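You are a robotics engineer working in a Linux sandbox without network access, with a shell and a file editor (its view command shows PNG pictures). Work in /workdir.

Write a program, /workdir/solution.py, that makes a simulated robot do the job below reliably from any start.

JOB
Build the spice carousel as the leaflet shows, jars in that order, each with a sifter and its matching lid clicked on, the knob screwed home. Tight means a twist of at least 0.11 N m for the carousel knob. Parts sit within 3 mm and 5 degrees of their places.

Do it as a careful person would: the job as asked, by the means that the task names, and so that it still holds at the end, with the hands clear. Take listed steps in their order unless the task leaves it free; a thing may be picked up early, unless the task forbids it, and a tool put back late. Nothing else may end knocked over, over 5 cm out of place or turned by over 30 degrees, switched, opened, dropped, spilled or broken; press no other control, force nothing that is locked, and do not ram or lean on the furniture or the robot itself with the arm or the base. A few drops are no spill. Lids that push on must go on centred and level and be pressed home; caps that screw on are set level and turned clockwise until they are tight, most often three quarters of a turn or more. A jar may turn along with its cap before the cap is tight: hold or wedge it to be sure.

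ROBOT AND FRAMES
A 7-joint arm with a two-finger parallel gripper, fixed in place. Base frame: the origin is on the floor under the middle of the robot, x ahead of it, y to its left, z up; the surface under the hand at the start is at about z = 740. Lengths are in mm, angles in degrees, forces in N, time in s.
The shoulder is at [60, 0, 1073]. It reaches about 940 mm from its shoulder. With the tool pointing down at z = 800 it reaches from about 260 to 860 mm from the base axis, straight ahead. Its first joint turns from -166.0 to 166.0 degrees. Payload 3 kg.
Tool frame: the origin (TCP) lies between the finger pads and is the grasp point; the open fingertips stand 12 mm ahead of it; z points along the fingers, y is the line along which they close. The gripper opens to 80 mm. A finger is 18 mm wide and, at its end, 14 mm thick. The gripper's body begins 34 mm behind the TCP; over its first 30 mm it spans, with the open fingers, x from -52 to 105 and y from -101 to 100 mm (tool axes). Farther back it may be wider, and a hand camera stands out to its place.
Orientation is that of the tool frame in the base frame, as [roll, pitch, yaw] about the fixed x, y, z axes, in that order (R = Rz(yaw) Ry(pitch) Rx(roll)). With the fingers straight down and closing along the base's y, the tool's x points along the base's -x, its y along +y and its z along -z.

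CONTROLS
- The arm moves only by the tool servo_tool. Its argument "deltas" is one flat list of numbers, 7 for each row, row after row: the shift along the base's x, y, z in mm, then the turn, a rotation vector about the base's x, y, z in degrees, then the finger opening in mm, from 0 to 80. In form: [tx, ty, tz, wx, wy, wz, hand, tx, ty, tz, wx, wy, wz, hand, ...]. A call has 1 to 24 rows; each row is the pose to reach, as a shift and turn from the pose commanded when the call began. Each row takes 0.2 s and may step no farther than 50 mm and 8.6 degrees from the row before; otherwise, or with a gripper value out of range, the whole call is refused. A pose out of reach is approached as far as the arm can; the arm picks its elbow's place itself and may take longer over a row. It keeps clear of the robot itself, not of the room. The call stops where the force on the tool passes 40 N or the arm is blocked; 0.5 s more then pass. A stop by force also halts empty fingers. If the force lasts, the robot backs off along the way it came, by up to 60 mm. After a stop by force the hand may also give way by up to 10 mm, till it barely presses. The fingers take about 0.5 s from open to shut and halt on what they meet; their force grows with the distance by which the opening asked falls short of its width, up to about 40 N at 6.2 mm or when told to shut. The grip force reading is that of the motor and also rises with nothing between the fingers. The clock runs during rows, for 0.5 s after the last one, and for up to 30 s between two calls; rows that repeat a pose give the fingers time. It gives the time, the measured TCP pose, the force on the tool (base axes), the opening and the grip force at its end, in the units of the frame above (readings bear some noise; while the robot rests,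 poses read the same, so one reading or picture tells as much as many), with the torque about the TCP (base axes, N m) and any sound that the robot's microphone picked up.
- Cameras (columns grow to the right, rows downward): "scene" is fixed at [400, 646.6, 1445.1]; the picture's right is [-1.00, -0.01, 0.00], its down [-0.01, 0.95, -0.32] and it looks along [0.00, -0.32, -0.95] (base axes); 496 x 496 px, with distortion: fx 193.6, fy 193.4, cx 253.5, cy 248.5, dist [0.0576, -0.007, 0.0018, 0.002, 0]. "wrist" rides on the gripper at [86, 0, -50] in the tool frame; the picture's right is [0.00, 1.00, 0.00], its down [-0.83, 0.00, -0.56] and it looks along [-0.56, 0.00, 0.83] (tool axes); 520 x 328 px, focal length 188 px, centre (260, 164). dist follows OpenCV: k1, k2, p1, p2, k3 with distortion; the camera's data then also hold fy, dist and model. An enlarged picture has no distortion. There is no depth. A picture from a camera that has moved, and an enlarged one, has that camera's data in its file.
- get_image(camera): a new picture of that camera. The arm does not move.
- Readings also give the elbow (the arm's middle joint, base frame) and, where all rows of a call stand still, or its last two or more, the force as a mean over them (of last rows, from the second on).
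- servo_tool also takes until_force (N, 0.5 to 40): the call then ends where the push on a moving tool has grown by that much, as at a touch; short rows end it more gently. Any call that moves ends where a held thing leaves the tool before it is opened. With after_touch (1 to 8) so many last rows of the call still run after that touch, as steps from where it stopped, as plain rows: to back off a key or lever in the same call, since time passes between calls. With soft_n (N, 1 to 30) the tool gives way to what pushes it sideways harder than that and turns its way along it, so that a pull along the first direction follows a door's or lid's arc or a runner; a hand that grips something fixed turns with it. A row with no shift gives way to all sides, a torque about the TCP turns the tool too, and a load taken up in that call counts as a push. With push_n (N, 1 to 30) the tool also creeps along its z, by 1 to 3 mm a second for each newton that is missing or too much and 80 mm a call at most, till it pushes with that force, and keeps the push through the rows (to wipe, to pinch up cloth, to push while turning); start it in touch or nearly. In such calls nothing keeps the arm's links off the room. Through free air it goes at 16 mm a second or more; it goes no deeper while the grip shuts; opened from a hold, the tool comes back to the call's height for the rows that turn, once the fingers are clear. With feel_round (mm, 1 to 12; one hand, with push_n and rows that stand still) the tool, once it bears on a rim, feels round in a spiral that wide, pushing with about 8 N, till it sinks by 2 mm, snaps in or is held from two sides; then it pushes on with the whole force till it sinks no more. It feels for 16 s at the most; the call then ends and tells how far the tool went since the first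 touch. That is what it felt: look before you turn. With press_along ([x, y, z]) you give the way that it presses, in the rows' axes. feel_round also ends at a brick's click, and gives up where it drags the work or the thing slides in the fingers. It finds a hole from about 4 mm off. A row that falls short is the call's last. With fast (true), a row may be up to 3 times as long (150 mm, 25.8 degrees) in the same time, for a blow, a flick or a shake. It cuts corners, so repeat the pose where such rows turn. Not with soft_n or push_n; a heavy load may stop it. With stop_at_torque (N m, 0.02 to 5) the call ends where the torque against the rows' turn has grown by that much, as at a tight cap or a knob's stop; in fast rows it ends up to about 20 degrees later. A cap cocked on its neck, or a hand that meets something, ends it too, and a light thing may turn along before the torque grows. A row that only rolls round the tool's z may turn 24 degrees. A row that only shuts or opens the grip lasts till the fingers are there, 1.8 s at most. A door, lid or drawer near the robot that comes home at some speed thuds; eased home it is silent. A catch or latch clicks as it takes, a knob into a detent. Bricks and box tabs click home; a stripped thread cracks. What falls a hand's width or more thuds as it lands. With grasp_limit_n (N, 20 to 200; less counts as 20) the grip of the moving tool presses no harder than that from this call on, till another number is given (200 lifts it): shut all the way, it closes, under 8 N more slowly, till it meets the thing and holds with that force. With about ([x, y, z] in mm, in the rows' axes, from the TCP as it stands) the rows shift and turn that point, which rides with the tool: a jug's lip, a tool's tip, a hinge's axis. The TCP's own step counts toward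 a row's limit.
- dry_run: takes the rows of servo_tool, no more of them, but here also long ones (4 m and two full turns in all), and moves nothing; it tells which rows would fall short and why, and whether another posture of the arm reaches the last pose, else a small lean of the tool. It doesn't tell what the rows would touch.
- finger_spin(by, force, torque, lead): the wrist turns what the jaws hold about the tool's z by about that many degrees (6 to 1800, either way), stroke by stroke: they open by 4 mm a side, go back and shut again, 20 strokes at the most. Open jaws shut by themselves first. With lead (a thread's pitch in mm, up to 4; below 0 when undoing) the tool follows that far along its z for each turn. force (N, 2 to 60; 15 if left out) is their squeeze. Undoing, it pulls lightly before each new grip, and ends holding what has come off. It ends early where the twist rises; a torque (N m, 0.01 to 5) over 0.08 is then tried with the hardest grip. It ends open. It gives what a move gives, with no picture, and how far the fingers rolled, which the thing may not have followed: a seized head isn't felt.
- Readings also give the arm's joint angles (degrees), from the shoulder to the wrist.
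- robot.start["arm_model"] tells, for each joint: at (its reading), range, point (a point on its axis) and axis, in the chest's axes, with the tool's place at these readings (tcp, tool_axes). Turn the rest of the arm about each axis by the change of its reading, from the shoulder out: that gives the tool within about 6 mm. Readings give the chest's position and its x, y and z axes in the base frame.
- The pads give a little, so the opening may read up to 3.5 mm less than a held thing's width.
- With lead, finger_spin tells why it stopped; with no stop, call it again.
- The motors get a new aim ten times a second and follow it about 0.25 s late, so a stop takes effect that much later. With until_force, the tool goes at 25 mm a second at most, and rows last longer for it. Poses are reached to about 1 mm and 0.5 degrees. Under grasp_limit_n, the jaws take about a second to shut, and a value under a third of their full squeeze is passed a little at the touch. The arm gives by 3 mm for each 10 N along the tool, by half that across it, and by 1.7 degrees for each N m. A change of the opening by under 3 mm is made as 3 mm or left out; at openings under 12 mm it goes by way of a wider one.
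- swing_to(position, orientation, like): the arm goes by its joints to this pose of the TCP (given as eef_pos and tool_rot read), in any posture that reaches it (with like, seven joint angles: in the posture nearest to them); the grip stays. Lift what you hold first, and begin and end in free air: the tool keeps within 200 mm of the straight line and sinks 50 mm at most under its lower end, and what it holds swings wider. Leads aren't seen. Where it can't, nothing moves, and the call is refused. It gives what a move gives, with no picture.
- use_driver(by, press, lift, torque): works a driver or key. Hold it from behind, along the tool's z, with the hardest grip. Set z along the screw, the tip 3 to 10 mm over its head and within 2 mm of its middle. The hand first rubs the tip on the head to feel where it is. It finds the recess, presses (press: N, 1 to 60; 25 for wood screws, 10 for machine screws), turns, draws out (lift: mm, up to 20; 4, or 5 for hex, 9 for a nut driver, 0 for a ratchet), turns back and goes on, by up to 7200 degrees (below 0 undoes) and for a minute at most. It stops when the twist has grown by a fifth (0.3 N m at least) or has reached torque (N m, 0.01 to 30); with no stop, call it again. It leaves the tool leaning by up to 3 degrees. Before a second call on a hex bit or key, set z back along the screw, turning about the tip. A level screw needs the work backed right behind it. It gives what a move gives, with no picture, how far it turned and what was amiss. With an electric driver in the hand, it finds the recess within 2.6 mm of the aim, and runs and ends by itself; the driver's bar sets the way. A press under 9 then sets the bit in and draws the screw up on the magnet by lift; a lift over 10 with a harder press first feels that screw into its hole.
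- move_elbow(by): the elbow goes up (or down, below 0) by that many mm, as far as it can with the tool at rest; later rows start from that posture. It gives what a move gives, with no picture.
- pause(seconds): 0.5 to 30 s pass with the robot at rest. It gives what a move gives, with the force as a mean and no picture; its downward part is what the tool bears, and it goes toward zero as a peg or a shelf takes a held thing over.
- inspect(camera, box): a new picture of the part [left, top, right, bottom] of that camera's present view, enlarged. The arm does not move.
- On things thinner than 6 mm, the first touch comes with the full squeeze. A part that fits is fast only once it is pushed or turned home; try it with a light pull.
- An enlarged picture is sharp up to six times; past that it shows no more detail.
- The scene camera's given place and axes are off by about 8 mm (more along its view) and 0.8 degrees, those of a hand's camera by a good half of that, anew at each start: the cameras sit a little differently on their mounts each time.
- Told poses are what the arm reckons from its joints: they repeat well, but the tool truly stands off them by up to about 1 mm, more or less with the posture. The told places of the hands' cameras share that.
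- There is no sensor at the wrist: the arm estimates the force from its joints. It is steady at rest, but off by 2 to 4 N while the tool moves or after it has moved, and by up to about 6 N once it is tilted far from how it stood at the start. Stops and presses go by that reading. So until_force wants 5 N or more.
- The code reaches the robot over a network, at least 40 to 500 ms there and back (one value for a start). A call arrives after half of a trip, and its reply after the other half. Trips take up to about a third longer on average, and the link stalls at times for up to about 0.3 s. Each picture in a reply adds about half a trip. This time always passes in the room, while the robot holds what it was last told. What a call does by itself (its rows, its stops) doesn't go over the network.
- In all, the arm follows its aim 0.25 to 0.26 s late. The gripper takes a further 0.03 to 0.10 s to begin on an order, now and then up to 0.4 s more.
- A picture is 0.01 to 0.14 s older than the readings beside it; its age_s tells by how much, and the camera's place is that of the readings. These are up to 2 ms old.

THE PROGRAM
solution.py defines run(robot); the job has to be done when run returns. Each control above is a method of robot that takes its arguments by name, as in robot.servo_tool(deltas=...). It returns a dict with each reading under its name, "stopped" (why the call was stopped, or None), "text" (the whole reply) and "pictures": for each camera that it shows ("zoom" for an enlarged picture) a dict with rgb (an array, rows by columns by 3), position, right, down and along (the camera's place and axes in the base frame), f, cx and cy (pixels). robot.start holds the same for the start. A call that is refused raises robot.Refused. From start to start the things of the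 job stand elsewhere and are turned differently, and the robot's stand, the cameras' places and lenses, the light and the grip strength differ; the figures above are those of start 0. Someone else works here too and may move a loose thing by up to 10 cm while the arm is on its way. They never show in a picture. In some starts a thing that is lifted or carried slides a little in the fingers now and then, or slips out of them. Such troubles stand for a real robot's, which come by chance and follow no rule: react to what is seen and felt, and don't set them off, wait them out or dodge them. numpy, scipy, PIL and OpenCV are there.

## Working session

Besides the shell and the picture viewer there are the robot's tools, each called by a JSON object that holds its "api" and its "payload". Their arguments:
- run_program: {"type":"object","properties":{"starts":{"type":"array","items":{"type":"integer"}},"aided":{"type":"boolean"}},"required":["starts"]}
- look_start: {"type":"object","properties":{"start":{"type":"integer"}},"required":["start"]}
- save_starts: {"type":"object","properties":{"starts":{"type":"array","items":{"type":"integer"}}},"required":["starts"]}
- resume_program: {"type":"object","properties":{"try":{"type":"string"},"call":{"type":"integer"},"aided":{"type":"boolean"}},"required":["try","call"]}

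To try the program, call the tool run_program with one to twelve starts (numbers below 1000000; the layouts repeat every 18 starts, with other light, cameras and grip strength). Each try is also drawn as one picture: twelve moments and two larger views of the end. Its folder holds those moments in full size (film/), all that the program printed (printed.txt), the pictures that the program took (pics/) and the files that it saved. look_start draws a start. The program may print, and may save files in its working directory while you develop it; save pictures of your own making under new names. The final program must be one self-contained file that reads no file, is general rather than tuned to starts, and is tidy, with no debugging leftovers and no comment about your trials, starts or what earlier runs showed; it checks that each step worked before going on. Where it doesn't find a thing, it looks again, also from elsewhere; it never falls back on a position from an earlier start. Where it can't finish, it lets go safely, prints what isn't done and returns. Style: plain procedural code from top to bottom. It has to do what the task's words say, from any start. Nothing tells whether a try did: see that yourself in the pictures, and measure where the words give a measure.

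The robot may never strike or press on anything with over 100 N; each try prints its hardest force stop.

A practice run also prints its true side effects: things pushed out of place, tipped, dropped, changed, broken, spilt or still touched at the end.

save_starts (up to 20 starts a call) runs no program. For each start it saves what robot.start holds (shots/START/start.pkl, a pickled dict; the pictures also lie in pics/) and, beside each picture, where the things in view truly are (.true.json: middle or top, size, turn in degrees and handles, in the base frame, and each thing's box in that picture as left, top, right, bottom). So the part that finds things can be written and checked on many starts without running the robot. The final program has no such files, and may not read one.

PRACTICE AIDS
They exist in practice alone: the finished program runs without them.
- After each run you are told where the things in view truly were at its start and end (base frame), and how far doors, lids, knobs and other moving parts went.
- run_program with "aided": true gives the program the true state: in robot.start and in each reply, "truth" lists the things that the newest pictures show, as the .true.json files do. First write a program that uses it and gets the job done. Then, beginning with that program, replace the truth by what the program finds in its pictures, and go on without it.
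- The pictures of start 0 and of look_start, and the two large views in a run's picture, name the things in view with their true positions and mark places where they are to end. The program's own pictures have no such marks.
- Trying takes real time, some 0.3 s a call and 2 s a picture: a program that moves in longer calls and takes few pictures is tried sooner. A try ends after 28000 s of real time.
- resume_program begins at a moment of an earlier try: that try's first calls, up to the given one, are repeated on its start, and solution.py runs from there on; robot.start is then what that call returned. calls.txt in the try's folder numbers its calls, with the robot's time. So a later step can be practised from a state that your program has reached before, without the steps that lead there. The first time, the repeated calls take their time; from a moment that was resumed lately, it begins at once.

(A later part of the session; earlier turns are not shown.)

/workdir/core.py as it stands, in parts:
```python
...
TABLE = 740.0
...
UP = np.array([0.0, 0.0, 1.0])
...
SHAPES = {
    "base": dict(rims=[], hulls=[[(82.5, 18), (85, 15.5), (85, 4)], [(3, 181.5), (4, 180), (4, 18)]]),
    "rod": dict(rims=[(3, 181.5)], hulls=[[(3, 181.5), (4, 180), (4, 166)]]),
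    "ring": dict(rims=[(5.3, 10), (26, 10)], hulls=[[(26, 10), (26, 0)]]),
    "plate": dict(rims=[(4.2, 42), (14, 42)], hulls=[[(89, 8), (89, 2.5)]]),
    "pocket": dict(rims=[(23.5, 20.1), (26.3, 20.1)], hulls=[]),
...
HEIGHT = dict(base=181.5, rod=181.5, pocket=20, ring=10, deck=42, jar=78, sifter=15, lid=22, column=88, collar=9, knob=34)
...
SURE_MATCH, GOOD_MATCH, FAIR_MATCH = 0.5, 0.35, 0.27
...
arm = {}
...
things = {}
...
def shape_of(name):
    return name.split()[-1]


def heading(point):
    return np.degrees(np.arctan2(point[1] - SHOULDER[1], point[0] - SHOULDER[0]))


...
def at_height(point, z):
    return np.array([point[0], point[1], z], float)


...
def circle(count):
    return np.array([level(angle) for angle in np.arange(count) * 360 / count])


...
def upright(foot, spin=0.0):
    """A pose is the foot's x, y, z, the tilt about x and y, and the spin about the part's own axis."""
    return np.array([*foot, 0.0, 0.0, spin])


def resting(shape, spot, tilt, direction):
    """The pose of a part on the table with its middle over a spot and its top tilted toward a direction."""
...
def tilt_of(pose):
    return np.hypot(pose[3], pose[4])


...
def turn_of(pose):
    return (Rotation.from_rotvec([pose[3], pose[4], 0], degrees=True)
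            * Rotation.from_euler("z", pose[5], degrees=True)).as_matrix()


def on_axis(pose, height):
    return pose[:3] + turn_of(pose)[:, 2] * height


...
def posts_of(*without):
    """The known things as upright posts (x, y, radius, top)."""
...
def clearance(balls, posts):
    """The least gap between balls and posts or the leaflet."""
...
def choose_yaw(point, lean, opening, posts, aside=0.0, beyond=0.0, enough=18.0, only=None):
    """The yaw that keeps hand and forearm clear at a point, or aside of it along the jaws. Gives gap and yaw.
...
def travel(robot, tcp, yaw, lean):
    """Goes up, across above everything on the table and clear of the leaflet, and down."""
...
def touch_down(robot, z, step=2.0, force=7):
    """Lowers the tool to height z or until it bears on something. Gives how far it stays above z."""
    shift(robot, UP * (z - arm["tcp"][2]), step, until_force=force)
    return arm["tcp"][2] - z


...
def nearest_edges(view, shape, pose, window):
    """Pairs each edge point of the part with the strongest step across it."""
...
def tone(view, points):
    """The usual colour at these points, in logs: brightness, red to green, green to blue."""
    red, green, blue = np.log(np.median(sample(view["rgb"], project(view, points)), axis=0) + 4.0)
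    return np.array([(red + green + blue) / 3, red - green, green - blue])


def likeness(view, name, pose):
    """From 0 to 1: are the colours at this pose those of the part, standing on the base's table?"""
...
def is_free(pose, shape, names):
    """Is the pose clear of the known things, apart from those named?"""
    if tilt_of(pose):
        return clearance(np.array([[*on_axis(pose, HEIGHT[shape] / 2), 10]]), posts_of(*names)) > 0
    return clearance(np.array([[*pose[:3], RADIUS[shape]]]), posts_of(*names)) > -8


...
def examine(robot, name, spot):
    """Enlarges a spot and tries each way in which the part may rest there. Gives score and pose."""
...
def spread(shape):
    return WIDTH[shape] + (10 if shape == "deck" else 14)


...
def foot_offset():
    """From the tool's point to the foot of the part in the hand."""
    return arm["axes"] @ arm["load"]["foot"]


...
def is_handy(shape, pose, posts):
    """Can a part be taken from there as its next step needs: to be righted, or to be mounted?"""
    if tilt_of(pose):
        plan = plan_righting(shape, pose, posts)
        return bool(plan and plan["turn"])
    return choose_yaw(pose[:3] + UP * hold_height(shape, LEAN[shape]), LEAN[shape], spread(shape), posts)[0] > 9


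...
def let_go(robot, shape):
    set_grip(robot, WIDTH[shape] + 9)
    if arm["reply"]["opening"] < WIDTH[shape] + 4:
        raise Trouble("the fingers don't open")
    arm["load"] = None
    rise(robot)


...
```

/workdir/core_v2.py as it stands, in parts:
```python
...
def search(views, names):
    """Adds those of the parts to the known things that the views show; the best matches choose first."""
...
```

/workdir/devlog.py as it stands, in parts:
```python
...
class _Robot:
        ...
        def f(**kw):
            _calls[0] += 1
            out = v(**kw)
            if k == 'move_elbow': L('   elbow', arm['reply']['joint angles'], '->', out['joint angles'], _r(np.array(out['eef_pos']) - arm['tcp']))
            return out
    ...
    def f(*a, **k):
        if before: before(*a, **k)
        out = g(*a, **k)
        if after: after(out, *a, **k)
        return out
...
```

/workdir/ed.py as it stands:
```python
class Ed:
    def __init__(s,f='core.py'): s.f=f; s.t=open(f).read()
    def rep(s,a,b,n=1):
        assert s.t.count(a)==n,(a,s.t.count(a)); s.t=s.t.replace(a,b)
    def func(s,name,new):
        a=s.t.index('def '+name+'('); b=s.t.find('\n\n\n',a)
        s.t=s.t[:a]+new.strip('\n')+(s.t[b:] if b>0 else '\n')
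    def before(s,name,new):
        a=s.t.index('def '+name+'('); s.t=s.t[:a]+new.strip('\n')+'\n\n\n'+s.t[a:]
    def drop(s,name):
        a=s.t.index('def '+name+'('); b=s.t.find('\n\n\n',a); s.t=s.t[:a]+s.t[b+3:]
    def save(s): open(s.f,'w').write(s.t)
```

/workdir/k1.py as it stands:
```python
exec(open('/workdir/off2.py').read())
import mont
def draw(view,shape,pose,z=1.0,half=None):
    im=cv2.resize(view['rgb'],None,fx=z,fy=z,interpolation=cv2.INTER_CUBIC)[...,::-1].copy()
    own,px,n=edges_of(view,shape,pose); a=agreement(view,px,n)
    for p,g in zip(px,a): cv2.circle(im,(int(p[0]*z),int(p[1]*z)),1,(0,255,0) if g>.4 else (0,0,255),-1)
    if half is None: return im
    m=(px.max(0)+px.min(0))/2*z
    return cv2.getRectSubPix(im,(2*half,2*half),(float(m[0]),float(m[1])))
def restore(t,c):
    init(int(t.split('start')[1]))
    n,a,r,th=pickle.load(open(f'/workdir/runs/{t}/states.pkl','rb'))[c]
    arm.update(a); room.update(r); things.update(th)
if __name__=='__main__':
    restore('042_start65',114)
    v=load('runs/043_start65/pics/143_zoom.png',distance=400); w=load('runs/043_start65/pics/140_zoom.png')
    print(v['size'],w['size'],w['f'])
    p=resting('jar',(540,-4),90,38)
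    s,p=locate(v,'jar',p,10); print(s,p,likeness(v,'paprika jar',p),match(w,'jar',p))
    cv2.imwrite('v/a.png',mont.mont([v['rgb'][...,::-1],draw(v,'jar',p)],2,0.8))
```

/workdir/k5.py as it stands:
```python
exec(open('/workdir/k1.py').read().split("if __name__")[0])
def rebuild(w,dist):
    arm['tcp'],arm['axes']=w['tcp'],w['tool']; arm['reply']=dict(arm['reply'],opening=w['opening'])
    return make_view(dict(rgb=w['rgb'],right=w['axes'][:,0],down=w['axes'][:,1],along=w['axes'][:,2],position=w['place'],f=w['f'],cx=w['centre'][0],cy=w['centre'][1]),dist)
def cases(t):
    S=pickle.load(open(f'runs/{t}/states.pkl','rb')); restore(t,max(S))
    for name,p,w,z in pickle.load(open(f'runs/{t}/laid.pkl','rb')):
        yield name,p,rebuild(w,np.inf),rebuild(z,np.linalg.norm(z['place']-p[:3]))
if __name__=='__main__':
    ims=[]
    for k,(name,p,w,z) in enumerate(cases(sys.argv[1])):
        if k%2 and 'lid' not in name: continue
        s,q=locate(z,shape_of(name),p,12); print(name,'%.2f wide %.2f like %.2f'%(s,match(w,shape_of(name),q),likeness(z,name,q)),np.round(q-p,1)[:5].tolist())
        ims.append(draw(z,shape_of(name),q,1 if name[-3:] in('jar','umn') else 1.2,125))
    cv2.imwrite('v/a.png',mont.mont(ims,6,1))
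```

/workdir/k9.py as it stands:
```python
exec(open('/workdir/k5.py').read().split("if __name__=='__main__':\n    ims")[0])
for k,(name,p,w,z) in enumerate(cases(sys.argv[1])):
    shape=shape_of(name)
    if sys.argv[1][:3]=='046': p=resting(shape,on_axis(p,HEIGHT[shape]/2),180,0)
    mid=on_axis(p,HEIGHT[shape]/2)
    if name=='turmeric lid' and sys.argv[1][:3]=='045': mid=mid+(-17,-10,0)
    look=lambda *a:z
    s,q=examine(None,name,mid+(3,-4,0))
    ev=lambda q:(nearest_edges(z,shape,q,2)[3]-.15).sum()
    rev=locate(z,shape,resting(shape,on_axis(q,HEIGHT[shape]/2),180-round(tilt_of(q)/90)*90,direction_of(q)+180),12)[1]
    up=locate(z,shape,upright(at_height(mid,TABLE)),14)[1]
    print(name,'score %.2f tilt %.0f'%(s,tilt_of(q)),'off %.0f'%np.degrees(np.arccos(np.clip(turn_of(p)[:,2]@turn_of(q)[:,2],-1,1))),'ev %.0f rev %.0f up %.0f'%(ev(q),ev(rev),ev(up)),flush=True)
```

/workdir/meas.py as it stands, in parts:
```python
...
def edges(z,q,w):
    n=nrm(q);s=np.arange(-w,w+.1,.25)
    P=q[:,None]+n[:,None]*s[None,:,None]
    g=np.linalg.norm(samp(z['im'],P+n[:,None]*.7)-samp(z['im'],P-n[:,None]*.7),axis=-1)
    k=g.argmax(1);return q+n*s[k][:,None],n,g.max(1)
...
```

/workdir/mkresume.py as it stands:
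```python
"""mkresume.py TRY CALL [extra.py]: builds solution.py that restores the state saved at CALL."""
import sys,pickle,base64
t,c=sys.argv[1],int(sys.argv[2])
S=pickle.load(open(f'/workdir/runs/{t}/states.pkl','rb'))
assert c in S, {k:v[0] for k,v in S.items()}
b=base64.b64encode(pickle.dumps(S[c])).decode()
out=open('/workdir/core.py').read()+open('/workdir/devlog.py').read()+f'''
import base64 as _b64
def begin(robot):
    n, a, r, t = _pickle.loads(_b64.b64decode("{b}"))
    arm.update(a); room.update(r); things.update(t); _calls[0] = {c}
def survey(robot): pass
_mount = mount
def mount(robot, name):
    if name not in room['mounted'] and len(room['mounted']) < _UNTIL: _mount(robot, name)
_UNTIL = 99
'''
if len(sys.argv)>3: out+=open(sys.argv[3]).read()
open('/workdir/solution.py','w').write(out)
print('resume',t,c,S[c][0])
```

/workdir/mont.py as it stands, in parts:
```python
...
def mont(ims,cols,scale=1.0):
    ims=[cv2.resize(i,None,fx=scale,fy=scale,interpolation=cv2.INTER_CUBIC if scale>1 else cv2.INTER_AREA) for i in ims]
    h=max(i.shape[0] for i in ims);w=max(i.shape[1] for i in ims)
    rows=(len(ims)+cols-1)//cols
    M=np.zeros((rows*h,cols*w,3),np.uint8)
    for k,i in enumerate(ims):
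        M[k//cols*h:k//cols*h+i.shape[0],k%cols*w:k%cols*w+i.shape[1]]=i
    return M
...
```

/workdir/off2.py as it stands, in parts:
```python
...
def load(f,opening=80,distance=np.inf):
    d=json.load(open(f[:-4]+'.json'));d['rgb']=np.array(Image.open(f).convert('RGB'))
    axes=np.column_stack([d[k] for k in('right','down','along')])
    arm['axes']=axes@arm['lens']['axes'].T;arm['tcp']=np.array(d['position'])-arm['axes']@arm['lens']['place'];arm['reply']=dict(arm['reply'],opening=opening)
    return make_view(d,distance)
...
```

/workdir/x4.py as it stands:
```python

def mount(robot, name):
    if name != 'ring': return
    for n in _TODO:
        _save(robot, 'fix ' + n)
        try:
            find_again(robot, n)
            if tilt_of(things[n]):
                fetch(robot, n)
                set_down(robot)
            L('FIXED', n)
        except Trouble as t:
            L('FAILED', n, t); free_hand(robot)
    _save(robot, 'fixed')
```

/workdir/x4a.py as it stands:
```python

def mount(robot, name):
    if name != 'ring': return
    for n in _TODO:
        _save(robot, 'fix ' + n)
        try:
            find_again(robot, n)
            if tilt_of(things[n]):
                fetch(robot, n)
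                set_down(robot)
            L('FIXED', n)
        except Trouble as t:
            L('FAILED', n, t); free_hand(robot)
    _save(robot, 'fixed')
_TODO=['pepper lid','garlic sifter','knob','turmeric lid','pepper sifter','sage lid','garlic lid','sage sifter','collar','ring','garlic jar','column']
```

```bash
cd /workdir && grep -E "FIXED|FAILED|TROUBLE|SHORT|!|examine|pick|END" runs/047_start59/log.txt | grep -vE "examine.*score 0.[0-3]" | cut -c9-150 | head -90
```

```text
46      SHORT [([598.8, 31.0, 1020.0], 0, 0), ([489.9, -269.1, 955.0], -22, 55)] at [570.8, -178.6, 1064.2] 61 29 [-14.3, 44.8, -5.6, 56.7, -2
46   FAILED pepper lid the move ended early (out of reach)
46   TROUBLE <run_path>.Trouble: the move ended early (out of reach) ['mount', 'topple', 'pick', 'travel', 'follow', 'follow'] [570.8, -178.6,
49   TROUBLE Refused: row 1 steps farther than a row can; nothing moved ['run', 'mount', 'topple', 'pick', 'travel', 'follow', 'follow', 'call
51   END 0 {'base': [615.6, 32.3]}
```

```bash
cd /workdir && python3 mkresume.py 046_start59 161 x4a.py; python3 -c "
import pickle;print({k:v[0] for k,v in pickle.load(open('runs/045_start55/states.pkl','rb')).items()})"
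```

```text
resume 046_start59 161 laid
{55: 'laid', 73: 'laid', 89: 'laid', 103: 'laid', 117: 'laid', 132: 'laid', 146: 'laid', 160: 'laid', 174: 'laid', 189: 'laid', 204: 'laid', 219: 'laid', 233: 'laid', 314: 'laid'}
```

{"api": "resume_program", "payload": {"try": "046_start59", "call": 161}}

```text
start 59: the program ran to its end; ended at 1444 s after 409 calls; force stops 0; side effects: none; picture: runs/048_start59/film.png
truly, at the start (base frame, mm): carousel base middle [622.0, 28.0, 831.0], turned -81.0 degrees; glide ring middle [506.0, 367.0, 745.0], turned 150.0 degrees; carousel deck middle [657.0, 283.0, 761.0], turned 94.0 degrees; carousel column middle [477.0, -11.0, 784.0], turned 3.0 degrees; brass carousel collar middle [807.0, 152.0, 744.0], turned 67.0 degrees; sage spice jar middle [562.0, -176.0, 779.0], turned 154.0 degrees; spice sifter middle [653.0, -109.0, 747.0], turned -72.0 degrees; paprika spice jar middle [694.0, -428.0, 779.0], turned -95.0 degrees; spice sifter middle [777.0, 62.0, 747.0], turned 87.0 degrees; turmeric spice jar middle [788.0, -88.0, 779.0], turned 30.0 degrees; spice sifter middle [378.0, -299.0, 747.0], turned -172.0 degrees; garlic spice jar middle [492.0, -484.0, 779.0], turned 175.0 degrees; spice sifter middle [490.0, -121.0, 747.0], turned 51.0 degrees; pepper spice jar middle [715.0, -268.0, 779.0], turned -128.0 degrees; spice sifter middle [689.0, -173.0, 747.0], turned -67.0 degrees; carousel knob middle [638.0, 453.0, 757.0], turned 89.0 degrees
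truly, at the end (base frame, mm): carousel base middle [622.0, 28.0, 831.0], turned -81.0 degrees; glide ring middle [506.0, 367.0, 745.0], turned 150.0 degrees; carousel deck middle [657.0, 283.0, 761.0], turned 94.0 degrees; carousel column middle [477.0, -11.0, 784.0], turned 3.0 degrees; brass carousel collar middle [807.0, 152.0, 744.0], turned 67.0 degrees; sage spice jar middle [562.0, -176.0, 779.0], turned 154.0 degrees; spice sifter middle [653.0, -109.0, 747.0], turned -72.0 degrees; paprika spice jar middle [694.0, -428.0, 779.0], turned -95.0 degrees; spice sifter middle [593.0, -348.0, 747.0], turned 72.0 degrees; turmeric spice jar middle [788.0, -88.0, 779.0], turned 30.0 degrees; spice sifter middle [778.0, 56.0, 747.0], turned -3.0 degrees; garlic spice jar middle [492.0, -484.0, 779.0], turned 175.0 degrees; spice sifter middle [490.0, -121.0, 747.0], turned 51.0 degrees; pepper spice jar middle [715.0, -268.0, 779.0], turned -128.0 degrees; spice sifter middle [689.0, -173.0, 747.0], turned -67.0 degrees; carousel knob middle [635.0, 455.0, 757.0], turned 32.0 degrees
Stopped: no room to set the sage lid down. Not done: ring, deck, sage jar, paprika jar, turmeric jar, garlic jar, pepper jar, sage sifter, paprika sifter, turmeric sifter, garlic sifter, pepper sifter, sage lid, paprika lid, turmeric lid, garlic lid, pepper lid, column, collar, knob.
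```

```bash
cd /workdir && grep -E "FIXED|FAILED|TROUBLE|SHORT|!|examine|pick|END" runs/048_start59/log.txt | grep -vE "examine.*score 0.[0-3]" | cut -c9-150 | head -90
```

```text
164     examine pepper lid score 0.78 [462.0, -312.0, 762.0, 0.0, 180.0] tilt 180
165     examine pepper lid score 0.43 [597.0, -347.0, 762.0, 0.0, 180.0] tilt 180
166  pick pepper lid [462.0, -312.0, 762.0] r509 ('turn -105 lean 55', [0.0, 0.0, -4.7], 90, 90)
186     examine pepper lid score 0.70 [463.0, -323.0, 762.0, -88.0, -22.0] tilt 90
192     examine pepper lid score 0.95 [457.0, -301.0, 762.0, 87.0, 22.0] tilt 90
192  pick pepper lid [457.0, -301.0, 762.0] r498 ('turn -38 lean 25', [2.7, -10.7, 0.0], 0, 90)
212     examine pepper lid score 0.87 [440.0, -278.0, 762.0, 87.0, 23.0] tilt 90
218     examine pepper lid score 0.82 [441.0, -278.0, 762.0, 87.0, 23.0] tilt 90
218  pick pepper lid [441.0, -278.0, 762.0] r472 ('turn -39 lean 55', [4.4, -16.4, -0.1], 90, 0)
237     examine pepper lid score 0.65 [441.0, -279.0, 762.0, 0.0, 180.0] tilt 180
239  pick pepper lid [441.0, -279.0, 762.0] r472 ('turn 0 lean 55', [0.0, 0.0, -4.7], 90, 90)
258     examine pepper lid score 0.86 [445.0, -295.0, 762.0, -87.0, -25.0] tilt 90
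259     examine pepper lid score 0.45 [596.0, -349.0, 762.0, 0.0, 180.0] tilt 180
264     examine pepper lid score 0.88 [445.0, -294.0, 762.0, -87.0, -25.0] tilt 91
264  pick pepper lid [445.0, -294.0, 762.0] r484 ('turn -36 lean -35', [-4.8, 16.3, -0.2], -91, 0)
278     ! [446.8, -295.1, 757.6] F [-1.2, -0.6, 1.3] open 44.1 ['stopped in row 12: the force on the tool changed by as much as was asked; the
284     examine pepper lid score 0.61 [447.0, -295.0, 762.0, 0.0, 180.0] tilt 180
286  pick pepper lid [447.0, -295.0, 762.0] r486 ('turn 8 lean 55', [0.0, 0.0, -4.7], 90, 90)
299     ! [426.2, -310.6, 764.1] F [0.7, 0.1, 2.6] open 43.8 ['stopped in row 12: the force on the tool changed by as much as was asked; the c
305     examine pepper lid score 0.85 [445.0, -313.0, 762.0, -5.0, -90.0] tilt 90
311     examine pepper lid score 0.97 [446.0, -312.0, 762.0, -5.0, -90.0] tilt 90
311  FAILED pepper lid no fitting grip on the pepper lid
311  TROUBLE <run_path>.Trouble: no fitting grip on the pepper lid ['mount', 'fetch'] [433.3, -311.6, 872.4] 80.0
317     examine garlic sifter score 0.94 [593.0, -349.0, 740.0, 0.0, 0.0] tilt 0
318  FIXED garlic sifter
322     examine knob score 0.68 [503.0, 158.0, 774.0, 0.0, 180.0] tilt 180
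324  pick knob [503.0, 158.0, 774.0] r471 ('turn 45 lean -35', [0.0, 0.0, -16.0], -90, -90)
331  pick knob [502.0, 159.0, 774.0] r469 ('turn 45 lean -35', [0.0, 0.0, -16.0], -90, -90)
338  pick knob [502.0, 160.0, 774.0] r470 ('turn 45 lean -35', [0.0, 0.0, -16.0], -90, -90)
356     examine knob score 0.70 [619.0, 451.0, 759.0, 80.0, 46.0] tilt 93
357     examine knob score 0.69 [619.0, 451.0, 759.0, 80.0, 47.0] tilt 92
357  pick knob [619.0, 451.0, 759.0] r718 ('turn 81 lean -25', [14.5, -24.9, -1.3], -93, 0)
369     ! [617.1, 452.4, 770.2] F [-0.8, -0.9, 5.0] open 36.5 ['stopped in row 12: the force on the tool changed by as much as was asked; the 
374     examine knob score 0.74 [636.0, 451.0, 749.0, 6.0, -55.0] tilt 56
375  pick knob [636.0, 451.0, 749.0] r732 ('turn 148 lean 55', [-18.0, -1.8, 12.5], 56, 0)
387     ! [634.9, 450.1, 763.5] F [-0.5, -1.3, 1.8] open 37.1 ['stopped in row 12: the force on the tool changed by as much as was asked; the 
392     examine knob score 0.72 [621.0, 448.0, 749.0, -12.0, 57.0] tilt 58
392  pick knob [621.0, 448.0, 749.0] r718 ('turn 153 lean -15', [18.2, 3.9, 11.7], -58, 0)
408     examine knob score 0.70 [634.0, 457.0, 749.0, 37.0, -42.0] tilt 56
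409  pick knob [634.0, 457.0, 749.0] r734 ('turn 2 lean -25', [-13.8, -12.0, 12.2], -56, 0)
418     ! [620.7, 448.3, 789.9] F [0.9, 0.6, 1.3] open 0.0 ['stopped in row 1: the held thing left the tool; the commanded pose is now the mea
418     SHORT [([620.6, 448.4, 962.3], 2, -25), ([634.1, 459.0, 962.3], 68, 31)] at [620.7, 448.3, 789.9] 2 -25 [46.4, 47.0, -5.6, 101.9, 26.9
418  FAILED knob the move ended early (stopped in row 1: the held thing left the tool; the commanded pose is now the measured one)
418  TROUBLE <run_path>.Trouble: the move ended early (stopped in row 1: the held thing left the tool; the commanded pose is now the measured 
423     examine turmeric lid score 0.70 [509.0, 239.0, 762.0, 0.0, 180.0] tilt 180
423  pick turmeric lid [509.0, 239.0, 762.0] r509 ('turn 105 lean 55', [0.0, 0.0, -4.7], 90, 90)
441     examine turmeric lid score 0.88 [490.0, 224.0, 762.0, -48.0, -76.0] tilt 90
445     examine turmeric lid score 0.86 [489.0, 225.0, 762.0, -48.0, -76.0] tilt 89
445  pick turmeric lid [489.0, 225.0, 762.0] r484 ('turn 120 lean 55', [-14.4, 9.1, 0.2], 89, 0)
463     examine turmeric lid score 0.72 [490.0, 224.0, 762.0, 0.0, 180.0] tilt 180
463  pick turmeric lid [490.0, 224.0, 762.0] r485 ('turn 98 lean 55', [0.0, 0.0, -4.7], 90, 90)
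473     ! [485.9, 221.4, 955.8] F [0.4, 0.5, 0.5] open 0.0 ['heard: thud', 'stopped in row 18: the held thing left the tool; the commanded pos
473     SHORT [([490.4, 224.2, 955.0], 97, 55), ([485.7, 221.7, 955.0], 68, -35)] at [485.9, 221.4, 955.8] 70 -29 [65.5, -3.8, -43.8, 143.1, 4
473  FAILED turmeric lid the move ended early (stopped in row 18: the held thing left the tool; the commanded pose is now the measured one)
473  TROUBLE <run_path>.Trouble: the move ended early (stopped in row 18: the held thing left the tool; the commanded pose is now the measured
479     examine pepper sifter score 0.89 [777.0, 44.0, 755.0, 0.0, 180.0] tilt 180
481     examine pepper sifter score 0.55 [848.0, -66.0, 753.0, -0.0, 66.0] tilt 66
481  pick pepper sifter [777.0, 44.0, 755.0] r719 ('turn -82 lean -35', [0.0, 0.0, 3.0], -90, -90)
500     examine pepper sifter score 0.94 [767.0, 54.0, 740.0, 0.0, 0.0] tilt 0
501     examine pepper sifter score 0.57 [855.0, 6.0, 753.0, -0.0, 65.0] tilt 65
502     examine pepper sifter score 0.58 [856.0, 92.0, 753.0, 0.0, 65.0] tilt 65
502  pick pepper sifter [767.0, 54.0, 740.0] r709 ('turn 68 lean 25', [0.0, 0.0, 21.7], 0, 0)
513     ! [778.4, 56.5, 765.2] F [-0.1, -0.5, 3.0] open 35.1 ['stopped in row 12: the force on the tool changed by as much as was asked; the c
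515  FIXED pepper sifter
518     examine sage lid score 0.62 [817.0, -342.0, 762.0, 0.0, 180.0] tilt 180
518  pick sage lid [817.0, -342.0, 762.0] r831 ('turn -38 lean -35', [0.0, 0.0, -4.0], -90, -90)
536     examine sage lid score 0.76 [705.0, 137.0, 762.0, 28.0, 86.0] tilt 90
539     examine sage lid score 0.88 [726.0, 131.0, 762.0, -28.0, -86.0] tilt 90
539  pick sage lid [726.0, 131.0, 762.0] r679 ('turn 151 lean 55', [-16.2, 5.2, -0.0], 90, 0)
557     examine sage lid score 0.66 [728.0, 130.0, 762.0, 0.0, 180.0] tilt 180
557  pick sage lid [728.0, 130.0, 762.0] r681 ('turn 135 lean -35', [0.0, 0.0, -4.0], -90, -90)
565  FAILED sage lid no room to set the sage lid down
565  TROUBLE <run_path>.Trouble: no room to set the sage lid down ['mount', 'fetch', 'set_down'] [726.4, 131.2, 778.1] 44.1
566  TROUBLE <run_path>.Trouble: no room to set the sage lid down ['mount', 'fetch', 'set_down', 'run', 'mount', 'free_hand', 'set_down'] [726
568     ! [726.7, 131.0, 757.4] F [0.1, 0.6, 1.0] open 44.1 ['stopped in row 4: the force on the tool changed by as much as was asked; the com
570  END 0 {'base': [615.6, 32.3]}
```

```bash
cd /workdir && cat > pix.py <<'EOF'
"""picture files of a resumed try by call number"""
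import glob,re
def pics(t,first):
    C=[int(l.split()[0]) for l in open(f'/workdir/runs/{t}/calls.txt') if l.split()[-1] in('inspect','get_image') and int(l.split()[0])>first]
    F=sorted(glob.glob(f'/workdir/runs/{t}/pics/*.png'),key=lambda f:int(f.split('/')[-1].split('_')[0]))
    return C,F
EOF
python3 - <<'EOF'
import sys; sys.path.insert(0,'/workdir')
from pix import pics
import cv2,mont,json
C,F=pics('048_start59',161); print(len(C),len(F),[f[-14:] for f in F[:3]],C[:5])
M=dict(zip(C,F[-len(C):]))
ims=[]
for c in (164,237,284,317,463,518,557,374,408,481,192,264):
    im=cv2.imread(M[c]); ims.append(im[24:304,120:400])
cv2.imwrite('/workdir/v/a.png',mont.mont(ims,6,0.85))
EOF
```

```text
114 115 ['s/196_zoom.png', 's/198_zoom.png', 's/199_zoom.png'] [163, 164, 165, 166, 171]
```

View /workdir/v/a.png

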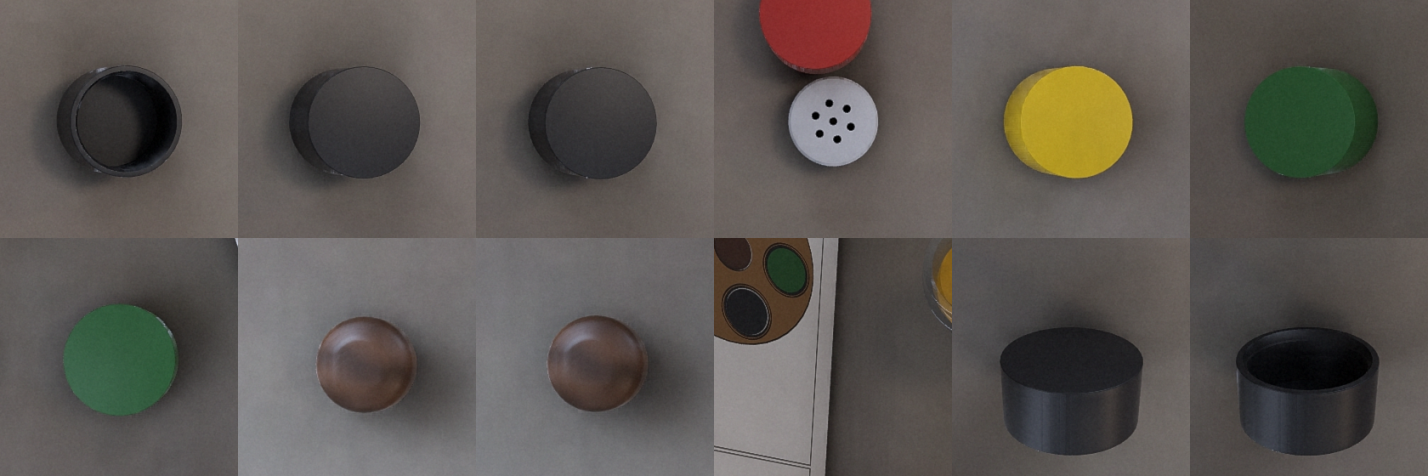

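```bash
cd /workdir && cat > e8.py <<'EOF'
from ed import Ed
e=Ed()
a=e.t.index('# The tilts at which a part'); b=e.t.index('RADIUS = dict')
e.t=e.t[:a]+'''# The tilts at which a part may come to rest after a fall, and the circles that a jar then shows.
FALLEN = dict(ring=(90,), jar=(90, 180), sifter=(62, 90, 180), lid=(90, 180), column=(90,), collar=(90,), knob=(57, 90, 180))
FALLEN_JAR_RIMS = [(19.2, 4), (19.2, 60), (18.3, 78.2)]
'''+e.t[b:]
e.rep('''# Every part is round: (radius, height above its foot) in mm. "rims" are circles that show from
# above, "hulls" are convex profiles, top to bottom, whose outline shows.''','''# Every part is round: (radius, height above its foot) in mm. "hulls" are convex profiles, top to
# bottom, whose outline shows. "rims" are circles that show; those that tell top from bottom count twice.''')
e.rep('rims=[(1.6, 15), (17.4, 15)], hulls=','rims=[(1.6, 15), (17.4, 15), *[(11.8, 0)] * 2],\n                   hulls=')
e.rep('"lid": dict(rims=[(22.2, 22)]','"lid": dict(rims=[(22.2, 22), *[(19.7, 0)] * 2]')
e.rep('"knob": dict(rims=[], hulls=','"knob": dict(rims=[(4.2, 0)] * 2,\n                 hulls=')
e.rep('FALLEN[shape]["rims"]]','SHAPES[shape]["rims"]]')
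e.rep('''in (FALLEN if fallen else SHAPES)[shape]["rims"]:''','''in FALLEN_JAR_RIMS if fallen and shape == "jar" else SHAPES[shape]["rims"]:''')
e.rep('''FALLEN.get(shape, {}).get("tilts", ())''','''FALLEN.get(shape, ())''')
e.before('examine','''
def evidence(view, shape, pose):
    """How many of a pose's edge points really are edges. In doubt, a part stands upright."""
    return (nearest_edges(view, shape, pose, 2)[3] - 0.15).sum() + 10 * (tilt_of(pose) == 0)
''')
e.rep('''key=lambda fit: (nearest_edges(view, shape, fit[1], 2)[3] - 0.15).sum())''','''key=lambda fit: evidence(view, shape, fit[1]))''')
e.rep('''        if best[0] > SURE_MATCH:
''','''        if best[0] > SURE_MATCH - 0.2 * (shape_of(name) == "jar"):
''')
e.rep('SURE_MATCH, GOOD_MATCH, FAIR_MATCH = 0.5,','SURE_MATCH, GOOD_MATCH, FAIR_MATCH = 0.62,')
e.rep('''on_axis(pose, HEIGHT[shape] / 2), 10]]), posts_of(*names)) > 0''','''on_axis(pose, HEIGHT[shape] / 2), 12]]), posts_of(*names)) > 0''')
e.rep('''        gap, yaw = choose_yaw(spot + UP * hold, lean, spread(shape), posts)
        if gap > 7 and is_handy(shape, resting(shape, spot, tilt, yaw), posts):
            travel(robot, spot + UP * (hold + 20), yaw, lean)
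            touch_down(robot, TABLE + hold - 1)
            things[name] = upright(at_height(arm["tcp"] + foot_offset(), TABLE), spin + yaw)
            return let_go(robot, shape)
''','''        for only in [None] + [heading(spot) + turn for turn in (0, 60, -60, 120, 180) if tilt]:
            gap, yaw = choose_yaw(spot + UP * hold, lean, spread(shape), posts, only=only)
            if gap > 7 and is_handy(shape, resting(shape, spot, tilt, yaw), posts):
                travel(robot, spot + UP * (hold + 20), yaw, lean)
                touch_down(robot, TABLE + hold - 1)
                things[name] = upright(at_height(arm["tcp"] + foot_offset(), TABLE), spin + yaw)
                return let_go(robot, shape)
''')
e.save()
EOF
python3 e8.py; cat > k10.py <<'EOF'
exec(open('/workdir/k5.py').read().split("if __name__=='__main__':\n    ims")[0])
from pix import pics
t,first=sys.argv[1],int(sys.argv[2]); C,F=pics(t,first); M=dict(zip(C,F[-len(C):]))
S=pickle.load(open(f'runs/{t}/states.pkl','rb'))
for l in open(f'runs/{t}/log.txt'):
    m=re.search(r'c(\d+) +examine (.*) score (\S+) (\[.*\])',l)
    if not m or float(m[3])<.4: continue
    c,name,p=int(m[1]),m[2],np.r_[eval(m[4]),0]; shape=shape_of(name)
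    restore(t,max(k for k in S if k<=c))
    pl=np.array(json.load(open(M[c][:-4]+'.json'))['position'])
    z=load(M[c],distance=np.linalg.norm(pl-p[:3])); look=lambda *a:z
    evs=[]; _e=evidence
    def evidence(v,s,q):
        r=_e(v,s,q); evs.append((r,q)); return r
    s,q=examine(None,name,on_axis(p,HEIGHT[shape]/2)); evidence=_e
    other=max([(r,tilt_of(o)) for r,o in evs if turn_of(o)[:,2]@turn_of(q)[:,2]<.8],default=(0,0))
    print(c,name,'score %.2f tilt %.0f'%(s,tilt_of(q)),'was %.0f'%tilt_of(p),'ev %.0f other %.0f@%.0f'%(max(r for r,o in evs),*other),flush=True)
EOF
export OMP_NUM_THREADS=1; (python3 k9.py 045_start55; python3 k9.py 046_start59) > o1.txt & python3 k10.py 048_start59 161 > o2.txt; wait; cut -c1-70 o1.txt | paste - - | cut -c1-150; paste - - < o2.txt
```

```text
garlic jar score 0.60 tilt 90 off 0 ev 108 rev 87 up 4	garlic jar score 0.57 tilt 90 off 0 ev 100 rev 46 up 15
sage jar score 0.47 tilt 90 off 1 ev 85 rev 58 up 14	sage jar score 0.41 tilt 90 off 0 ev 69 rev 43 up -8
turmeric jar score 0.53 tilt 90 off 0 ev 106 rev 45 up 7	turmeric jar score 0.44 tilt 91 off 1 ev 82 rev 20 up 21
column score 0.64 tilt 91 off 179 ev 55 rev 58 up -15	column score 0.67 tilt 90 off 180 ev 63 rev 51 up 16
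knob score 0.67 tilt 92 off 4 ev 44 rev 21 up 8	knob score 0.59 tilt 86 off 4 ev 60 rev 8 up 11
garlic lid score 0.98 tilt 90 off 0 ev 57 rev 41 up 14	garlic lid score 0.95 tilt 90 off 0 ev 84 rev 62 up 15
pepper lid score 0.65 tilt 90 off 178 ev 59 rev 40 up 5	pepper lid score 0.68 tilt 88 off 2 ev 90 rev 66 up 3
sage lid score 0.80 tilt 90 off 180 ev 94 rev 57 up 5	sage lid score 0.91 tilt 90 off 0 ev 111 rev 67 up 4
paprika lid score 0.86 tilt 90 off 179 ev 114 rev 75 up -3	paprika lid score 0.93 tilt 90 off 0 ev 110 rev 68 up 1
turmeric lid score 0.94 tilt 90 off 1 ev 82 rev 62 up 7	turmeric lid score 0.61 tilt 90 off 180 ev 112 rev 81 up 3
sage sifter score 0.74 tilt 85 off 6 ev 62 rev 47 up 11	sage sifter score 0.79 tilt 87 off 3 ev 94 rev 53 up 0
garlic sifter score 0.66 tilt 89 off 3 ev 73 rev 30 up -2	garlic sifter score 0.77 tilt 84 off 6 ev 63 rev 49 up 7
turmeric sifter score 0.80 tilt 85 off 5 ev 70 rev 51 up 5	turmeric sifter score 0.87 tilt 84 off 6 ev 110 rev 31 up -2
pepper lid score 0.84 tilt 180 off 0 ev 96 rev 61 up 61	pepper lid score 0.84 tilt 180 off 0 ev 85 rev 64 up 64
knob score 0.61 tilt 180 off 0 ev 51 rev 16 up 16	knob score 0.62 tilt 180 off 0 ev 48 rev 17 up 16
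turmeric lid score 0.51 tilt 180 off 0 ev 93 rev 69 up 69	turmeric lid score 0.63 tilt 180 off 0 ev 98 rev 70 up 69
garlic sifter score 0.91 tilt 180 off 0 ev 96 rev 32 up 33	garlic sifter score 0.91 tilt 180 off 0 ev 100 rev 34 up 36
pepper sifter score 0.87 tilt 180 off 0 ev 89 rev 26 up 30	pepper sifter score 0.89 tilt 180 off 0 ev 93 rev 26 up 34
164 pepper lid score 0.77 tilt 180 was 180 ev 73 other 71@0	165 pepper lid score 0.00 tilt 87 was 180 ev 24 other 22@180
186 pepper lid score 0.66 tilt 91 was 91 ev 77 other 66@90	192 pepper lid score 0.95 tilt 90 was 90 ev 77 other 54@90
212 pepper lid score 0.66 tilt 91 was 90 ev 71 other 71@90	218 pepper lid score 0.78 tilt 91 was 90 ev 97 other 66@90
237 pepper lid score 0.88 tilt 0 was 180 ev 76 other 42@180	258 pepper lid score 0.90 tilt 91 was 91 ev 109 other 75@91
259 pepper lid score 0.00 tilt 89 was 180 ev 28 other 25@180	264 pepper lid score 0.85 tilt 91 was 91 ev 96 other 70@90
284 pepper lid score 0.84 tilt 0 was 180 ev 72 other 40@180	305 pepper lid score 0.85 tilt 91 was 90 ev 99 other 69@90
311 pepper lid score 0.97 tilt 90 was 90 ev 82 other 57@90	317 garlic sifter score 0.94 tilt 0 was 0 ev 54 other 26@55
322 knob score 0.69 tilt 180 was 180 ev 53 other 28@59	356 knob score 0.69 tilt 93 was 92 ev 63 other 14@0
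357 knob score 0.65 tilt 93 was 93 ev 63 other 16@0	374 knob score 0.84 tilt 0 was 55 ev 35 other 28@54
392 knob score 0.73 tilt 57 was 58 ev 45 other 23@55	408 knob score 0.83 tilt 0 was 56 ev 34 other 26@56
423 turmeric lid score 0.66 tilt 180 was 180 ev 101 other 81@0	441 turmeric lid score 0.91 tilt 91 was 90 ev 116 other 80@90
445 turmeric lid score 0.82 tilt 91 was 90 ev 94 other 73@91	463 turmeric lid score 0.96 tilt 0 was 180 ev 82 other 48@180
479 pepper sifter score 0.91 tilt 180 was 180 ev 92 other 43@0	481 pepper sifter score 0.58 tilt 65 was 66 ev 47 other 4@0
500 pepper sifter score 0.94 tilt 0 was 0 ev 63 other 28@53	501 pepper sifter score 0.54 tilt 65 was 65 ev 50 other 6@0
502 pepper sifter score 0.57 tilt 65 was 65 ev 50 other 7@63	518 sage lid score 0.76 tilt 0 was 180 ev 63 other 33@180
536 sage lid score 0.75 tilt 90 was 90 ev 76 other 55@90	539 sage lid score 0.89 tilt 90 was 90 ev 68 other 49@93
557 sage lid score 0.87 tilt 0 was 180 ev 59 other 30@180	
```

```bash
cd /workdir && sed -i 's/nearest_edges(view, shape, pose, 2)\[3\] - 0.15/nearest_edges(view, shape, pose, 3)[3] - 0.15/' core.py && OMP_NUM_THREADS=1 python3 k10.py 048_start59 161 | grep -E "^(164|237|284|374|408|423|463|518|192|311|539) " | paste - - ; (cat x4.py; echo "_TODO=['garlic jar','sage jar','turmeric jar','column','knob','garlic lid','pepper lid','sage lid','sage sifter','garlic sifter','paprika jar','collar','ring','deck']") > x4a.py; python3 mkresume.py 045_start55 314 x4a.py
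```

```text
164 pepper lid score 0.77 tilt 180 was 180 ev 95 other 71@0	192 pepper lid score 0.95 tilt 90 was 90 ev 79 other 64@93
237 pepper lid score 0.88 tilt 0 was 180 ev 78 other 44@180	284 pepper lid score 0.84 tilt 0 was 180 ev 72 other 41@180
311 pepper lid score 0.97 tilt 90 was 90 ev 82 other 68@92	374 knob score 0.74 tilt 54 was 55 ev 37 other 36@0
408 knob score 0.83 tilt 0 was 56 ev 37 other 36@55	423 turmeric lid score 0.66 tilt 180 was 180 ev 107 other 82@0
463 turmeric lid score 0.96 tilt 0 was 180 ev 82 other 49@180	518 sage lid score 0.76 tilt 0 was 180 ev 63 other 35@180
539 sage lid score 0.89 tilt 90 was 90 ev 69 other 61@93	
resume 045_start55 314 laid
```

{"api": "resume_program", "payload": {"try": "045_start55", "call": 314}}

```text
start 55: the program ran to its end; ended at 1938 s after 432 calls; force stops 0; side effects: none; picture: runs/049_start55/film.png
truly, at the start (base frame, mm): carousel base middle [641.0, -21.0, 831.0], turned -87.0 degrees; glide ring middle [697.0, 147.0, 745.0], turned 165.0 degrees; carousel deck middle [530.0, 218.0, 761.0], turned -18.0 degrees; carousel column middle [796.0, 85.0, 784.0], turned 112.0 degrees; brass carousel collar middle [550.0, 453.0, 744.0], turned -1.0 degrees; sage spice jar middle [630.0, -309.0, 779.0], turned 13.0 degrees; spice sifter middle [709.0, -310.0, 747.0], turned -7.0 degrees; paprika spice jar middle [739.0, -582.0, 779.0], turned 133.0 degrees; spice sifter middle [785.0, -58.0, 747.0], turned 18.0 degrees; turmeric spice jar middle [764.0, -233.0, 779.0], turned 7.0 degrees; spice sifter middle [575.0, -396.0, 747.0], turned 51.0 degrees; garlic spice jar middle [681.0, -235.0, 779.0], turned 121.0 degrees; spice sifter middle [393.0, -56.0, 747.0],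 turned -99.0 degrees; pepper spice jar middle [787.0, -152.0, 779.0], turned -134.0 degrees; spice sifter middle [467.0, -422.0, 747.0], turned -107.0 degrees; carousel knob middle [791.0, 248.0, 757.0], turned 156.0 degrees
truly, at the end (base frame, mm): carousel base middle [641.0, -21.0, 831.0], turned -87.0 degrees; glide ring middle [697.0, 147.0, 745.0], turned 165.0 degrees; carousel deck middle [530.0, 218.0, 761.0], turned -18.0 degrees; carousel column middle [625.0, 367.0, 784.0], turned 143.0 degrees; brass carousel collar middle [550.0, 453.0, 744.0], turned -1.0 degrees; sage spice jar middle [515.0, -149.0, 779.0], turned -7.0 degrees; spice sifter middle [709.0, -310.0, 747.0], turned -7.0 degrees; paprika spice jar middle [739.0, -582.0, 779.0], turned 133.0 degrees; spice sifter middle [796.0, 83.0, 757.0], turned -150.0 degrees; turmeric spice jar middle [674.0, -177.0, 779.0], turned 17.0 degrees; spice sifter middle [592.0, -390.0, 747.0], turned -143.0 degrees; garlic spice jar middle [391.0, -287.0, 779.0], turned 45.0 degrees; spice sifter middle [443.0, -34.0, 747.0], turned -98.0 degrees; pepper spice jar middle [787.0, -152.0, 779.0], turned -134.0 degrees; spice sifter middle [476.0, -414.0, 757.0], turned 107.0 degrees; carousel knob middle [720.0, 286.0, 757.0], turned -93.0 degrees
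The carousel is built.
```

```bash
cd /workdir && grep -E "FIXED|FAILED|TROUBLE|SHORT|!|examine|pick|END" runs/049_start55/log.txt | grep -vE "examine.*score 0.[0-3]|changed by as much" | cut -c9-135 | head -90
```

```text
317     examine garlic jar score 0.56 [392.0, -287.0, 762.0, 25.0, 87.0] tilt 91
319  pick garlic jar [392.0, -287.0, 762.0] r439 ('turn 205 lean -25', [55.8, -15.8, -0.5], -91, 0)
338     examine garlic jar score 0.67 [391.0, -288.0, 740.0, 0.0, 0.0] tilt 0
340  pick garlic jar [391.0, -288.0, 740.0] r438 ('turn 90 lean 25', [0.0, 0.0, 58.0], 0, 0)
355  FIXED garlic jar
359     examine sage jar score 0.41 [477.0, -136.0, 762.0, 50.0, 75.0] tilt 90
409  pick sage jar [477.0, -136.0, 762.0] r439 ('turn 164 lean -15', [48.0, -32.5, -0.0], -90, 0)
427     examine sage jar score 0.64 [515.0, -150.0, 740.0, 0.0, 0.0] tilt 0
428     examine sage jar score 0.61 [515.0, -150.0, 740.0, 0.0, 0.0] tilt 0
428  pick sage jar [515.0, -150.0, 740.0] r479 ('turn 90 lean 25', [0.0, 0.0, 58.0], 0, 0)
441  FIXED sage jar
444     examine turmeric jar score 0.41 [688.0, -199.0, 762.0, -5.0, -90.0] tilt 90
445     examine turmeric jar score 0.46 [624.0, -195.0, 762.0, 5.0, 90.0] tilt 90
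446     examine turmeric jar score 0.46 [624.0, -195.0, 762.0, 5.0, 90.0] tilt 91
446  pick turmeric jar [624.0, -195.0, 762.0] r597 ('turn 196 lean -25', [57.9, -3.1, -0.5], -91, 0)
465     examine turmeric jar score 0.85 [675.0, -177.0, 740.0, 0.0, 0.0] tilt 0
465  pick turmeric jar [675.0, -177.0, 740.0] r640 ('turn 135 lean 25', [0.0, 0.0, 58.0], 0, 0)
478  FIXED turmeric jar
482     examine column score 0.80 [622.0, 368.0, 754.0, 34.0, 85.0] tilt 92
483     examine column score 0.76 [622.0, 368.0, 754.0, 34.0, 85.0] tilt 92
484     examine column score 0.41 [675.0, 313.0, 754.0, -58.0, -65.0] tilt 88
484  pick column [622.0, 368.0, 754.0] r672 ('turn 125 lean -15', [76.2, -30.3, 3.0], -92, 0)
501     examine column score 0.81 [626.0, 367.0, 740.0, 0.0, 0.0] tilt 0
503     examine column score 0.40 [524.0, 395.0, 754.0, 84.0, 3.0] tilt 84
503  pick column [626.0, 367.0, 740.0] r675 ('turn 90 lean 25', [0.0, 0.0, 82.0], 0, 0)
516  FIXED column
519     examine knob score 0.62 [787.0, 268.0, 759.0, 85.0, 31.0] tilt 90
520     examine knob score 0.64 [787.0, 268.0, 759.0, 85.0, 31.0] tilt 90
520  pick knob [787.0, 268.0, 759.0] r775 ('turn 90 lean -25', [9.0, -24.6, -0.1], -90, 0)
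538     examine knob score 0.60 [723.0, 286.0, 774.0, 0.0, 180.0] tilt 180
542     examine knob score 0.73 [721.0, 286.0, 740.0, 0.0, 0.0] tilt 0
543  pick knob [721.0, 286.0, 740.0] r721 ('turn 105 lean 0', [0.0, 0.0, 22.0], 0, 0)
557  FIXED knob
560     examine garlic lid score 0.96 [765.0, -485.0, 762.0, -42.0, -80.0] tilt 90
564     examine garlic lid score 0.95 [765.0, -485.0, 762.0, -42.0, -80.0] tilt 90
564  pick garlic lid [765.0, -485.0, 762.0] r856 ('turn 7 lean -35', [-15.1, 7.8, -0.1], -90, 0)
582     examine garlic lid score 0.97 [648.0, -451.0, 740.0, 0.0, 0.0] tilt 0
582  pick garlic lid [648.0, -451.0, 740.0] r741 ('turn -60 lean 25', [0.0, 0.0, 17.0], 0, 0)
596  FIXED garlic lid
600     examine pepper lid score 0.75 [619.0, -281.0, 762.0, 46.0, -75.0] tilt 88
605     examine pepper lid score 0.87 [619.0, -281.0, 762.0, 46.0, -76.0] tilt 89
605  pick pepper lid [619.0, -281.0, 762.0] r626 ('turn 58 lean -35', [-14.5, -8.9, 0.3], -89, 0)
623     examine pepper lid score 0.77 [619.0, -281.0, 740.0, 0.0, 0.0] tilt 0
625  pick pepper lid [619.0, -281.0, 740.0] r626 ('turn 60 lean 25', [0.0, 0.0, 17.0], 0, 0)
638  FIXED pepper lid
641     examine sage lid score 0.79 [406.0, -160.0, 762.0, 74.0, -51.0] tilt 90
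645     examine sage lid score 0.92 [406.0, -160.0, 762.0, 75.0, -52.0] tilt 91
645  pick sage lid [406.0, -160.0, 762.0] r381 ('turn 80 lean -35', [-9.7, -14.0, -0.3], -91, 0)
663     examine sage lid score 0.84 [490.0, -255.0, 740.0, 0.0, 0.0] tilt 0
663  pick sage lid [490.0, -255.0, 740.0] r500 ('turn -8 lean 25', [0.0, 0.0, 17.0], 0, 0)
676  FIXED sage lid
679     examine sage sifter score 0.54 [603.0, -393.0, 758.0, 54.0, -65.0] tilt 85
683     examine sage sifter score 0.50 [245.0, -327.0, 753.0, 0.0, -59.0] tilt 59
684     examine sage sifter score 0.40 [684.0, -622.0, 753.0, 61.0, -8.0] tilt 61
685     examine sage sifter score 0.44 [657.0, -623.0, 753.0, 63.0, 1.0] tilt 63
689     examine sage sifter score 0.77 [602.0, -393.0, 758.0, 51.0, -66.0] tilt 83
690     examine sage sifter score 0.41 [451.0, -50.0, 758.0, -83.0, -37.0] tilt 91
690  pick sage sifter [602.0, -393.0, 758.0] r670 ('turn 73 lean -35', [-14.2, -10.9, 2.2], -83, 0)
706     examine sage sifter score 0.94 [593.0, -390.0, 740.0, 0.0, 0.0] tilt 0
708     examine sage sifter score 0.40 [353.0, -269.0, 740.0, 0.0, 0.0] tilt 0
708  pick sage sifter [593.0, -390.0, 740.0] r661 ('turn 90 lean 25', [0.0, 0.0, 21.7], 0, 0)
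721  FIXED sage sifter
724     examine garlic sifter score 0.91 [444.0, -34.0, 740.0, 0.0, 0.0] tilt 0
725     examine garlic sifter score 0.53 [856.0, 143.0, 753.0, 0.0, 64.0] tilt 64
726     examine garlic sifter score 0.59 [866.0, -7.0, 753.0, -5.0, 62.0] tilt 63
726  FIXED garlic sifter
729     examine paprika jar score 0.53 [740.0, -583.0, 740.0, 0.0, 0.0] tilt 0
730     examine paprika jar score 0.50 [739.0, -582.0, 740.0, 0.0, 0.0] tilt 0
730  FIXED paprika jar
735     examine collar score 0.87 [551.0, 453.0, 740.0, 0.0, 0.0] tilt 0
736     examine collar score 0.71 [652.0, 352.0, 740.0, 0.0, 0.0] tilt 0
737  FIXED collar
740     examine ring score 0.84 [697.0, 147.0, 740.0, 0.0, 0.0] tilt 0
741     examine ring score 0.51 [788.0, 77.0, 766.0, -76.0, -46.0] tilt 89
742  FIXED ring
745     examine deck score 0.87 [529.0, 218.0, 740.0, 0.0, 0.0] tilt 0
745  FIXED deck
746  END 0 {'base': [642.3, -19.2]}
```

```bash
cd /workdir && cat > e9.py <<'EOF'
from ed import Ed
e=Ed()
e.func('evidence','''
def evidence(view, shape, pose):
    """How many of a pose's edge points really are edges.

    A knob's outline is nearly that of a ball: in doubt it stands upright, and upside down it shows its dark bore.
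    """
    edges = (nearest_edges(view, shape, pose, 3)[3] - 0.15).sum()
    if shape == "knob" and tilt_of(pose) > 150:
        bore, neck = (tone(view, pose[:3] + radius * circle(24))[0] for radius in (2.5, 7))
        return edges + (20 if bore < neck - 0.4 else -20)
    return edges + (tilt_of(pose) == 0) * (18 if shape == "knob" else 5)
''')
e.rep('''    return score * likeness(view, name, pose) * is_free(pose, shape, [name]), pose
''','''    sight = np.linspace(on_axis(pose, HEIGHT[shape] / 2), view["place"], 50)
    unhidden = clearance(np.column_stack([sight, np.zeros(50)]), posts_of(name)) > 0
    return score * likeness(view, name, pose) * (unhidden and is_free(pose, shape, [name])), pose
''')
e.save()
EOF
python3 e9.py; export OMP_NUM_THREADS=1; sed -i 's/if not m or float(m\[3\])<.4: continue/if not m or float(m[3])<.4 or not re.search(sys.argv[3],m[2]): continue/' k10.py; (python3 k10.py 048_start59 161 knob; python3 k9.py 046_start59 | grep knob) > o1.txt & python3 k10.py 049_start55 314 'knob|collar|ring' > o2.txt; wait; cat o1.txt o2.txt
```

```text
322 knob score 0.69 tilt 180 was 180 ev 86 other 40@0
356 knob score 0.69 tilt 93 was 92 ev 64 other 28@0
357 knob score 0.68 tilt 93 was 93 ev 66 other 27@0
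374 knob score 0.84 tilt 0 was 55 ev 44 other 37@54
392 knob score 0.73 tilt 57 was 58 ev 47 other 33@0
408 knob score 0.83 tilt 0 was 56 ev 45 other 36@55
knob score 0.61 tilt 180 off 0 ev 51 rev 16 up 16
knob score 0.62 tilt 180 off 0 ev 48 rev 17 up 16
519 knob score 0.62 tilt 90 was 90 ev 71 other 29@0
520 knob score 0.62 tilt 90 was 90 ev 71 other 31@0
538 knob score 0.80 tilt 0 was 180 ev 48 other 45@52
542 knob score 0.73 tilt 0 was 0 ev 53 other 43@53
735 collar score 0.87 tilt 0 was 0 ev 85 other 18@92
736 collar score 0.00 tilt 0 was 0 ev 59 other 44@90
740 ring score 0.84 tilt 0 was 0 ev 87 other 9@94
741 ring score 0.52 tilt 89 was 89 ev 36 other 24@90
```

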